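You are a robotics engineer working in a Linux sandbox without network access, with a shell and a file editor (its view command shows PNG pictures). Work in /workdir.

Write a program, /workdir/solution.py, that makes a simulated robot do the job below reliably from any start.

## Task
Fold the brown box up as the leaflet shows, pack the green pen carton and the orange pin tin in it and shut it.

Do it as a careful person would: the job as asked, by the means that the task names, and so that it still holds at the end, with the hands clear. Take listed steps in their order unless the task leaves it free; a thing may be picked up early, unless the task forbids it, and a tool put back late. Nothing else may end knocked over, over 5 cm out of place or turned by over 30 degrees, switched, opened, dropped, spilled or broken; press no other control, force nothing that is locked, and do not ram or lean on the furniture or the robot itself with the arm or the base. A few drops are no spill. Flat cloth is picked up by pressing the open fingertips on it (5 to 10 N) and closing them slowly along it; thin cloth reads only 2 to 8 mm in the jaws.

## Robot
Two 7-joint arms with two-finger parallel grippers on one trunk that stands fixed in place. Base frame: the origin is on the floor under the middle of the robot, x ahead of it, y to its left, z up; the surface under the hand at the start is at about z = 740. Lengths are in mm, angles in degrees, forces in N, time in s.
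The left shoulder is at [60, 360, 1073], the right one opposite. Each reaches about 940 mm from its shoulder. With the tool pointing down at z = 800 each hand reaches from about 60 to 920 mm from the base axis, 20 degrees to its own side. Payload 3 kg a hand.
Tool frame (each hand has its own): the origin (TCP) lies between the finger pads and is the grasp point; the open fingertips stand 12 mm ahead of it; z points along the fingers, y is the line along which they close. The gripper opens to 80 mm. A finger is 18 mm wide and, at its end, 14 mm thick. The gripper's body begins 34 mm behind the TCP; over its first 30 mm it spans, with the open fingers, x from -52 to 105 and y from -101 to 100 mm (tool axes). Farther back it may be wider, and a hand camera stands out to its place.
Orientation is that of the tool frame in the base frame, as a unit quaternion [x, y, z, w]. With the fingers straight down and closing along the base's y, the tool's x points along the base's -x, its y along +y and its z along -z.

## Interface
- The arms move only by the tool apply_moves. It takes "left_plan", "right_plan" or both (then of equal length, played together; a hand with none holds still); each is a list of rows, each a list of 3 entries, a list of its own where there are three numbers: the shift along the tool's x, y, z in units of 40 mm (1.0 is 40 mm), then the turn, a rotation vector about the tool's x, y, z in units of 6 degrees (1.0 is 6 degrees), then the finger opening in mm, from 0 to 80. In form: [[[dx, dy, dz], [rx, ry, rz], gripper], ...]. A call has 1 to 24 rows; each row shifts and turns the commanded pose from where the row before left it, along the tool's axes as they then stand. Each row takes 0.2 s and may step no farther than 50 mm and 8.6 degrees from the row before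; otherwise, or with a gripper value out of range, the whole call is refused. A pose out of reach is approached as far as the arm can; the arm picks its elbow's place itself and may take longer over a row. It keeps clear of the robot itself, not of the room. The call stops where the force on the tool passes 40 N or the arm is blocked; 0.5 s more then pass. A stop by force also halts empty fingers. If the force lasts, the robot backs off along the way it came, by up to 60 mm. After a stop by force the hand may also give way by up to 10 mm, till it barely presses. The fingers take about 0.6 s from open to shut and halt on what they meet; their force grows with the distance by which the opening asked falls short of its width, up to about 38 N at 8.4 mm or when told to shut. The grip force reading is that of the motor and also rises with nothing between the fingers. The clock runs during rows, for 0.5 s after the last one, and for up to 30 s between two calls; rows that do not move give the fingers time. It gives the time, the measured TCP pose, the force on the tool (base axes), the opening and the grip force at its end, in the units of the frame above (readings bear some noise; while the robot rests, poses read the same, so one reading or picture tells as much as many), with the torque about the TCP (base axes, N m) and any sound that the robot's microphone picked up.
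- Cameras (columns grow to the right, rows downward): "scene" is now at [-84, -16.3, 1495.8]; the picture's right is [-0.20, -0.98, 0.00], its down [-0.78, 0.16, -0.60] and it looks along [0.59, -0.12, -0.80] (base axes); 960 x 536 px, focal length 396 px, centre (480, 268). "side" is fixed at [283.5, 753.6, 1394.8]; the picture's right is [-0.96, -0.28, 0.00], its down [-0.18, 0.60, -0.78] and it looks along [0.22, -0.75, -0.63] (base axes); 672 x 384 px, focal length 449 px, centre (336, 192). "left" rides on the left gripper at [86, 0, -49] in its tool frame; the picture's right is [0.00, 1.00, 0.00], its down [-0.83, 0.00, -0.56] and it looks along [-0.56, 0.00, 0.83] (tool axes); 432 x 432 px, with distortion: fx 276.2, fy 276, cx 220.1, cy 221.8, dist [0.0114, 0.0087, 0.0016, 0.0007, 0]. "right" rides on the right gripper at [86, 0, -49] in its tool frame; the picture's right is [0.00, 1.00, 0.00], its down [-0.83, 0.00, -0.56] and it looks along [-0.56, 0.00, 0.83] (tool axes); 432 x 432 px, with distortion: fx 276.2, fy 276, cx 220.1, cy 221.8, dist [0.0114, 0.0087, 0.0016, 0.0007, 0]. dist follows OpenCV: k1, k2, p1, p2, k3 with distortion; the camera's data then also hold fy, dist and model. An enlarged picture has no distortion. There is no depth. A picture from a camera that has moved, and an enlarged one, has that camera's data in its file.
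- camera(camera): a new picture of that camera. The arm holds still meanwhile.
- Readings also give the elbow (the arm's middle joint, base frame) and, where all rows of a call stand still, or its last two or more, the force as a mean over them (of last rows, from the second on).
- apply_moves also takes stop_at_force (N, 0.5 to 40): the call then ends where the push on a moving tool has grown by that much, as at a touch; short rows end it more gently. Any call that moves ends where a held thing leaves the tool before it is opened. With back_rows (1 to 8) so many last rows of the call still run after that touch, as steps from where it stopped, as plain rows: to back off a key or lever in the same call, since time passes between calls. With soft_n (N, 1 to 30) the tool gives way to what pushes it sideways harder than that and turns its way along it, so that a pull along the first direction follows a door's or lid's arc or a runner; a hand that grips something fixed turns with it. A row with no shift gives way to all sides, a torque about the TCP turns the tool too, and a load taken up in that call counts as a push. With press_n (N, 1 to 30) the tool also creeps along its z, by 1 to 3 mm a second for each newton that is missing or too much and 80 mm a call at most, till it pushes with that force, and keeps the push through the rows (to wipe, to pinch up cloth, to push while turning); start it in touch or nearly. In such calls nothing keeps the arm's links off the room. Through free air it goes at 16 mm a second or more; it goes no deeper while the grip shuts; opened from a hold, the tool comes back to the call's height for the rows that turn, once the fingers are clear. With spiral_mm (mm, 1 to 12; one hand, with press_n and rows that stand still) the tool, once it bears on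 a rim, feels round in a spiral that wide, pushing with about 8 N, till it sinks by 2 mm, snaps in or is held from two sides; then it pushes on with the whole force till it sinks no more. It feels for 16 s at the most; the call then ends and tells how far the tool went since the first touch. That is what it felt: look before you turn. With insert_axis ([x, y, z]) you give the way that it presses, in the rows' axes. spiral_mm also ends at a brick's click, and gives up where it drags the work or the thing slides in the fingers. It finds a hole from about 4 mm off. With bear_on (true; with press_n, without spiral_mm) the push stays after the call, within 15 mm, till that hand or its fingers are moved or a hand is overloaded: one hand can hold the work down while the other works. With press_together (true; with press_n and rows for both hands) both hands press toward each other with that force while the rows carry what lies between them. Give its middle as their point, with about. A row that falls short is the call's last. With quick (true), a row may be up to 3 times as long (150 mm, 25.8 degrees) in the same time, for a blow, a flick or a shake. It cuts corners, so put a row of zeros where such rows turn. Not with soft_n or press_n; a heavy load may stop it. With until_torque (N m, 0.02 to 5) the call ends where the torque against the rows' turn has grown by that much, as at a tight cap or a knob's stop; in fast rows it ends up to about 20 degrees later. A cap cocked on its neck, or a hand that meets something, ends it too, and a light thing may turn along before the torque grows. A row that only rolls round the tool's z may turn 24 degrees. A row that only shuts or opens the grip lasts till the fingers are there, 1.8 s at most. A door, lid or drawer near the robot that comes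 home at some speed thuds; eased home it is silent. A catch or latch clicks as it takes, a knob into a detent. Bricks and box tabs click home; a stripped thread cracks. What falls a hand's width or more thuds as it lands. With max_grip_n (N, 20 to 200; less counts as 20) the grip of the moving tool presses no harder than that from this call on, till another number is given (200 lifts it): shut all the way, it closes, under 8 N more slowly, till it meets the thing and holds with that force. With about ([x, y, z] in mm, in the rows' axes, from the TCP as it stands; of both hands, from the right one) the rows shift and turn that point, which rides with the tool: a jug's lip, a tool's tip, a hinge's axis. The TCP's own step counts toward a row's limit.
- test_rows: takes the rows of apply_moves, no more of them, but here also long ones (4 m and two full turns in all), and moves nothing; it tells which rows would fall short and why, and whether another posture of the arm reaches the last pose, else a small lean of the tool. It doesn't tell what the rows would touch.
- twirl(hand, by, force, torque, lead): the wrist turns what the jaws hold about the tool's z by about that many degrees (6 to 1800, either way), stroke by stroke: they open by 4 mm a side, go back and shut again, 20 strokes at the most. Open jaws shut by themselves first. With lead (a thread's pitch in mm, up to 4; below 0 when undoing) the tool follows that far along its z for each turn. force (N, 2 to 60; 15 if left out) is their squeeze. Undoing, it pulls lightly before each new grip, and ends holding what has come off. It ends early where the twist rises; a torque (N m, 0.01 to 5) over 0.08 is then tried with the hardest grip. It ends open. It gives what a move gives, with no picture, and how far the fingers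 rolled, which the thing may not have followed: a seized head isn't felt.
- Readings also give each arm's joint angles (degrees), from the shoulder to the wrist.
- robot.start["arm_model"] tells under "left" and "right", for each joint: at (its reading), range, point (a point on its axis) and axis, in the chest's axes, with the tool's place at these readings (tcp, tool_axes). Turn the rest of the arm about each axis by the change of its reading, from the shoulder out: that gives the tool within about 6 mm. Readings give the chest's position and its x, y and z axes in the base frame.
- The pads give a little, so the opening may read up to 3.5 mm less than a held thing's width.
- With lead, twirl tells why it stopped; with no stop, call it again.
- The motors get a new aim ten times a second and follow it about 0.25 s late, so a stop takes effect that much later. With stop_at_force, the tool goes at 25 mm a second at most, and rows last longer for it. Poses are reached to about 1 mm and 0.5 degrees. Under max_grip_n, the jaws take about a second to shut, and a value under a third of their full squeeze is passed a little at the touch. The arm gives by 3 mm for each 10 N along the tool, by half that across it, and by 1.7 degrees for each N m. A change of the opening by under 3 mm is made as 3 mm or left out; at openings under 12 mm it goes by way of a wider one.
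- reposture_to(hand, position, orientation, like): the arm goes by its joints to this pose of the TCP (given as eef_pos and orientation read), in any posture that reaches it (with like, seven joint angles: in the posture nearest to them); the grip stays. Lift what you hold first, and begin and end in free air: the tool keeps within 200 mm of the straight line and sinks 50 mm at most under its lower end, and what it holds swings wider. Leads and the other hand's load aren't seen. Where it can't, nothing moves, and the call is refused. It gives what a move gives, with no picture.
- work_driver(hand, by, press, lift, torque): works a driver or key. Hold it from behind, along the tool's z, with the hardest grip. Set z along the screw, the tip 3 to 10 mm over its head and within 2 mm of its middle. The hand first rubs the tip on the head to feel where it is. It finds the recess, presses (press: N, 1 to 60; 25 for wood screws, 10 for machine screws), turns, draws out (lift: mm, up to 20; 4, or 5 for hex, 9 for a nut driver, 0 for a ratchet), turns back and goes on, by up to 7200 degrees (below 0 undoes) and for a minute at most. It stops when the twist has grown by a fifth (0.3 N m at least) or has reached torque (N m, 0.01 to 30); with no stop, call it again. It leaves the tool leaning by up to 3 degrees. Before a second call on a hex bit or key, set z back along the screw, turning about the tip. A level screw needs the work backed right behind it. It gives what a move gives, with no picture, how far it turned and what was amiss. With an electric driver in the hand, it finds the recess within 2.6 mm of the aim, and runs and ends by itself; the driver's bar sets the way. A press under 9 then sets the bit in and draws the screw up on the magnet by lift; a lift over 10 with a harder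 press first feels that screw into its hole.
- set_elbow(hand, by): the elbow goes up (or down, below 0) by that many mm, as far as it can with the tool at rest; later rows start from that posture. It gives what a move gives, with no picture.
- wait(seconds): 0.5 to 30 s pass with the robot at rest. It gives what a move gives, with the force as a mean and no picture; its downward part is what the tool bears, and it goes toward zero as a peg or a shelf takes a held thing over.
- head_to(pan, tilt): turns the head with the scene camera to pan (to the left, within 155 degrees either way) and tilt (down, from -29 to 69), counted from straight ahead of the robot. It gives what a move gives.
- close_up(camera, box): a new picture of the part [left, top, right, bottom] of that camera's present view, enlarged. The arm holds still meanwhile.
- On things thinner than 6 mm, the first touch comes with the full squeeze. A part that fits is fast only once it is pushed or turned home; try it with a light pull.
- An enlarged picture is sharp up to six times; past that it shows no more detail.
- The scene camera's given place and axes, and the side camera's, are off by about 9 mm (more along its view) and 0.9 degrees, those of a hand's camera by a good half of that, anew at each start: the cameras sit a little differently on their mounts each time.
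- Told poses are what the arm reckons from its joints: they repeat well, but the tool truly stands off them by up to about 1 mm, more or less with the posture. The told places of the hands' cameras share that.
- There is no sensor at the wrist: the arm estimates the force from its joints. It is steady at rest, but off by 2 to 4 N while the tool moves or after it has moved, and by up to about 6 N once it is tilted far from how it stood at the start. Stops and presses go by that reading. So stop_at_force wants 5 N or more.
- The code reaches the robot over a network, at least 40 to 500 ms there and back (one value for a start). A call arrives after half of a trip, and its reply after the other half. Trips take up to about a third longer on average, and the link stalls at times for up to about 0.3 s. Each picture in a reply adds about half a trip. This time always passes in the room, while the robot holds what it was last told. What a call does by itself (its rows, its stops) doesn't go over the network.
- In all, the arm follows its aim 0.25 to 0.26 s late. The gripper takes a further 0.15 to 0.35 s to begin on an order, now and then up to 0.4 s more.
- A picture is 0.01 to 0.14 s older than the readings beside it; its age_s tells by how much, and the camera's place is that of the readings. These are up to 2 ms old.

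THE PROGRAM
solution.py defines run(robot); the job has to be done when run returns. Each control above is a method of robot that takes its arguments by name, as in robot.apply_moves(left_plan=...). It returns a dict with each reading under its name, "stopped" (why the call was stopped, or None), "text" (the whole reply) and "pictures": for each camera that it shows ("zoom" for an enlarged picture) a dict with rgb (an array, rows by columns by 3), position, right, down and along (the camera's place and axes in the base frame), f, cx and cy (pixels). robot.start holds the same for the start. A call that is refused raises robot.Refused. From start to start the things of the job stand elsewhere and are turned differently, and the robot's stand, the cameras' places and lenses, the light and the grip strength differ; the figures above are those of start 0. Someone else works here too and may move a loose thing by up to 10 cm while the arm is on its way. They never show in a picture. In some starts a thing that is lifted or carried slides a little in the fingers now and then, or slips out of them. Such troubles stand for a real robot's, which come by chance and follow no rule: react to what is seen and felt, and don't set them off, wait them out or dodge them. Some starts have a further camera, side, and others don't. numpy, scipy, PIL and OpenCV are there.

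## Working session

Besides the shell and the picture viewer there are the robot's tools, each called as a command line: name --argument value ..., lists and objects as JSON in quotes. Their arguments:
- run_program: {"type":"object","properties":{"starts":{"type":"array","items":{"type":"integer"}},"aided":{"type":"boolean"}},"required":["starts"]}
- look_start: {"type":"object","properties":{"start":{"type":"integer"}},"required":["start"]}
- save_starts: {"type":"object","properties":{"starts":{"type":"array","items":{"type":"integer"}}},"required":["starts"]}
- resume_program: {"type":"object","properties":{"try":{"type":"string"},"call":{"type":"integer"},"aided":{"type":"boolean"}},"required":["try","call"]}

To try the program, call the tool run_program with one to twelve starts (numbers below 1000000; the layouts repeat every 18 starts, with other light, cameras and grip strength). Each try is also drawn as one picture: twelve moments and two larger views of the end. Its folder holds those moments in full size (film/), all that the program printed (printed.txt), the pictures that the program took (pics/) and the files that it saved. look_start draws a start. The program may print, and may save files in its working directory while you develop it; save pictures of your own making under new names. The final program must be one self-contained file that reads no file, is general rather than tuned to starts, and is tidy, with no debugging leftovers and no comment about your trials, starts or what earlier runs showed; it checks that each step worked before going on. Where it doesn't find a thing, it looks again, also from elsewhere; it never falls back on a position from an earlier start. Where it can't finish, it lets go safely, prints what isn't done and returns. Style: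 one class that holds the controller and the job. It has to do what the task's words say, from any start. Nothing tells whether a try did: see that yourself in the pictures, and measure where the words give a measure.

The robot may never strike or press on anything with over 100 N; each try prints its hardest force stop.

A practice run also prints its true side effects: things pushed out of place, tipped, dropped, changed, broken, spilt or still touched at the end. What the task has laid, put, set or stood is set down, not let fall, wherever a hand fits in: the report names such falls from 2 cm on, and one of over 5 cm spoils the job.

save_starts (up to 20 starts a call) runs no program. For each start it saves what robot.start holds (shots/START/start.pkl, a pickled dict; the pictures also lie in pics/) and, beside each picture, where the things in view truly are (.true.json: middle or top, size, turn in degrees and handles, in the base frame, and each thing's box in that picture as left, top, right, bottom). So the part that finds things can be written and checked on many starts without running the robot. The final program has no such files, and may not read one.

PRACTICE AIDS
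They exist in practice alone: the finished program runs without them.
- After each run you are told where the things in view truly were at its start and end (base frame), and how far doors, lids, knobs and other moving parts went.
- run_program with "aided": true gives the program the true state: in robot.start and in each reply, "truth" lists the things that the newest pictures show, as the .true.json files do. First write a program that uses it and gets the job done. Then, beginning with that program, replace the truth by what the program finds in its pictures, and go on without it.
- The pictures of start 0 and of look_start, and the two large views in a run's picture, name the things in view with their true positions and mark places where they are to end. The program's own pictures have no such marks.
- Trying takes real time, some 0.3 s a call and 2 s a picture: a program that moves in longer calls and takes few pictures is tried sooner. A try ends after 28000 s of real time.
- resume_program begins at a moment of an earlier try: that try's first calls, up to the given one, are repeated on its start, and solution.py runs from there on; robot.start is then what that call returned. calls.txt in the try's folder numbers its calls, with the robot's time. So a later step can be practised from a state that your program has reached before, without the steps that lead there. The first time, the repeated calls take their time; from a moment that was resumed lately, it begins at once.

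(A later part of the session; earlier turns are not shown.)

```bash
cd /workdir && for d in runs/092_start*; do echo "== $d"; grep -n -i -E "slip|left the|leaves|thud|passes 40|force stop|overload|blocked" $d/calls.txt | cut -c1-260 | head -8; done; head -5 runs/092_start1029/calls.txt | cut -c1-300
```

```text
== runs/092_start1020
== runs/092_start1021
== runs/092_start1022
== runs/092_start1023
== runs/092_start1024
== runs/092_start1025
== runs/092_start1026
== runs/092_start1027
== runs/092_start1028
== runs/092_start1029
== runs/092_start1030
== runs/092_start1031
1 3.4 s apply_moves
2 4.6 s head_to
3 4.8 s camera
4 8.8 s apply_moves
5 14.2 s reposture_to
```

View /workdir/runs/092_start1029/film.png

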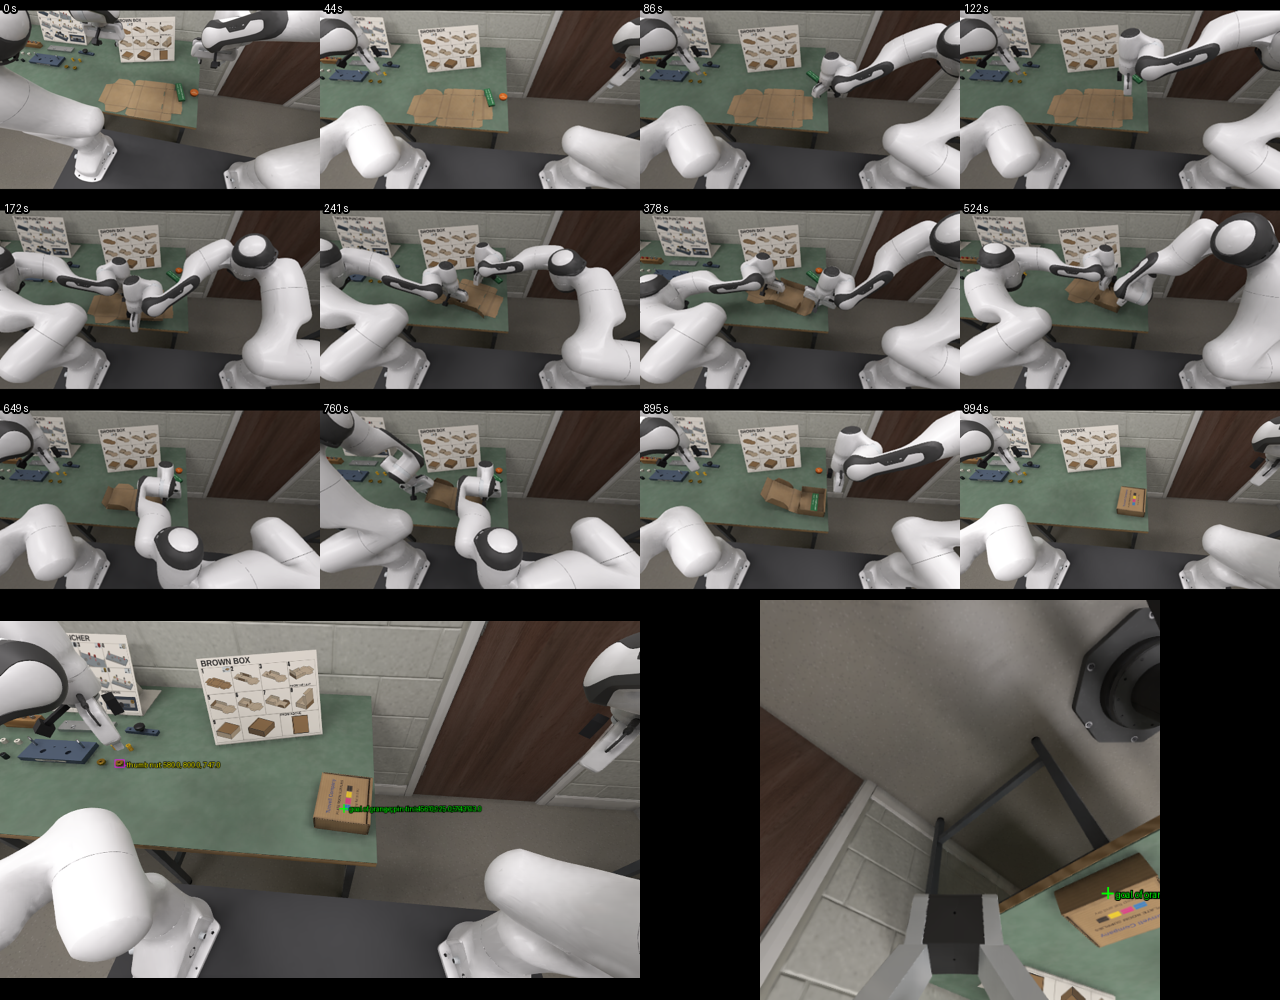

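```bash
cd /workdir && for d in runs/092_start*; do echo "$d calls: $(wc -l < $d/calls.txt) last: $(tail -1 $d/calls.txt) pics: $(ls $d/pics | grep -c png) printed lines: $(wc -l < $d/printed.txt)"; done; grep -n "print(" solution.py
```

```text
runs/092_start1020 calls: 435 last: 435 910.3 s apply_moves pics: 64 printed lines: 1
runs/092_start1021 calls: 493 last: 493 992.3 s apply_moves pics: 71 printed lines: 1
runs/092_start1022 calls: 405 last: 405 789.3 s apply_moves pics: 58 printed lines: 1
runs/092_start1023 calls: 415 last: 415 900.0 s apply_moves pics: 60 printed lines: 1
runs/092_start1024 calls: 437 last: 437 891.1 s apply_moves pics: 62 printed lines: 1
runs/092_start1025 calls: 433 last: 433 870.1 s apply_moves pics: 62 printed lines: 1
runs/092_start1026 calls: 476 last: 476 957.0 s apply_moves pics: 64 printed lines: 1
runs/092_start1027 calls: 404 last: 404 790.8 s apply_moves pics: 57 printed lines: 1
runs/092_start1028 calls: 435 last: 435 871.0 s apply_moves pics: 64 printed lines: 1
runs/092_start1029 calls: 482 last: 482 994.0 s apply_moves pics: 69 printed lines: 1
runs/092_start1030 calls: 449 last: 449 974.7 s apply_moves pics: 66 printed lines: 1
runs/092_start1031 calls: 414 last: 414 810.5 s apply_moves pics: 60 printed lines: 1
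1427:            print("The box is folded, packed and shut.")
1431:            print(f"Stopped: {trouble}. Not done: {left}.")
```

```bash
cd /workdir && ls runs/092_start1020/film && python3 - <<'E'
from PIL import Image, ImageDraw
import glob
W,H=640,358
sheet=Image.new('RGB',(W*3,H*4))
for i,d in enumerate(sorted(glob.glob('runs/092_start*'))):
    im=Image.open(d+'/film.png').convert('RGB').crop((0,620,640,978))
    ImageDraw.Draw(im).text((6,6),d[-4:],fill=(255,255,0))
    sheet.paste(im,((i%3)*W,(i//3)*H))
sheet.save('/tmp/ends_092.png')
E
```

```text
00_0s.png
01_42s.png
02_74s.png
03_97s.png
04_150s.png
05_213s.png
06_297s.png
07_416s.png
08_571s.png
09_674s.png
10_792s.png
11_910s.png
```

View /tmp/ends_092.png

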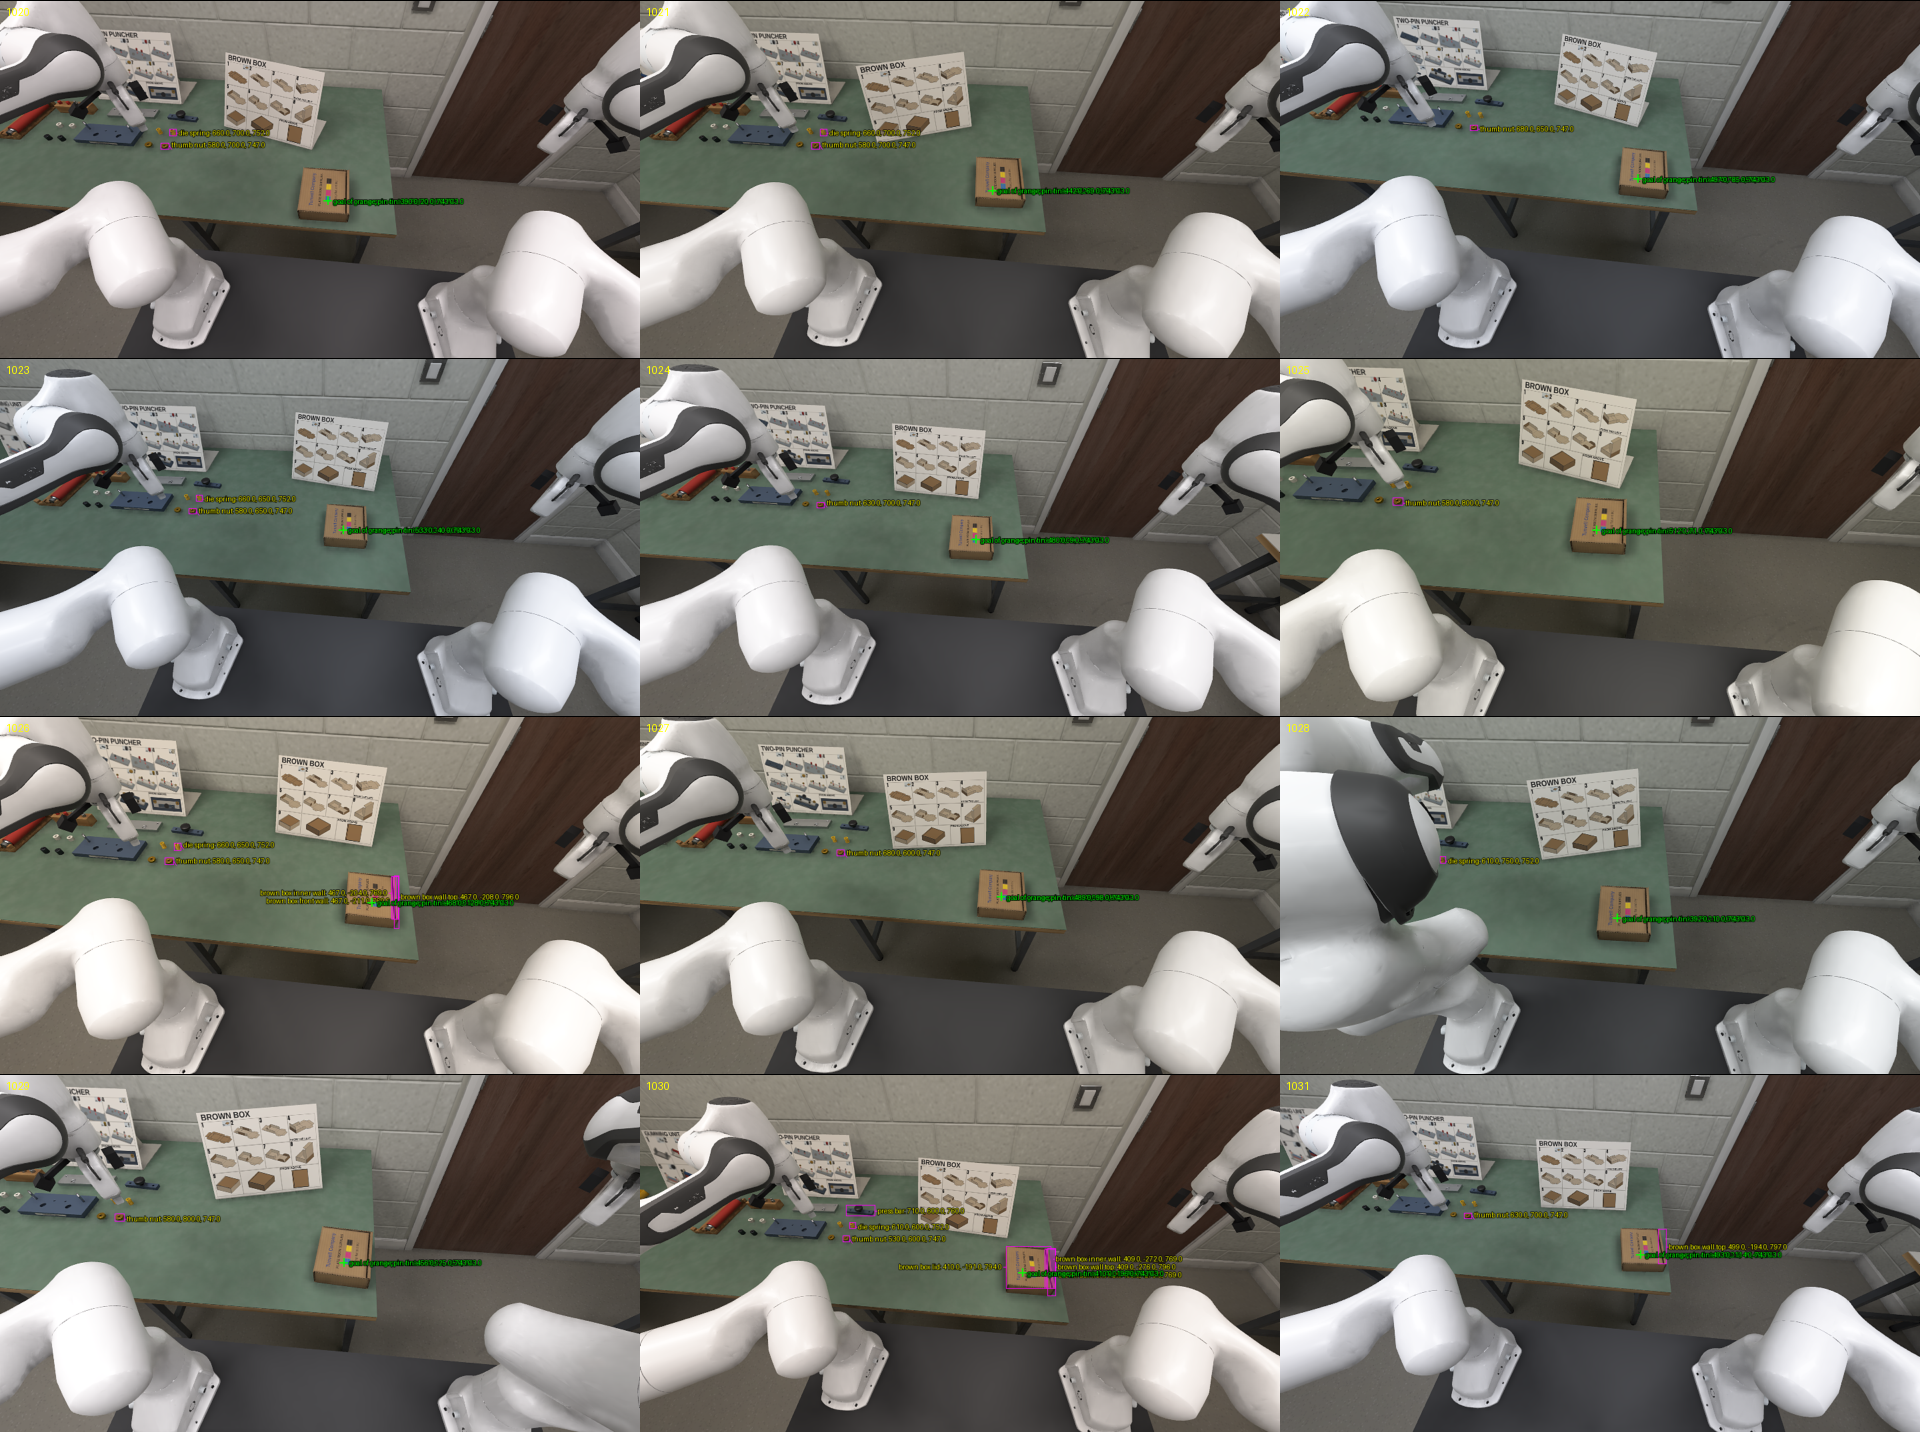

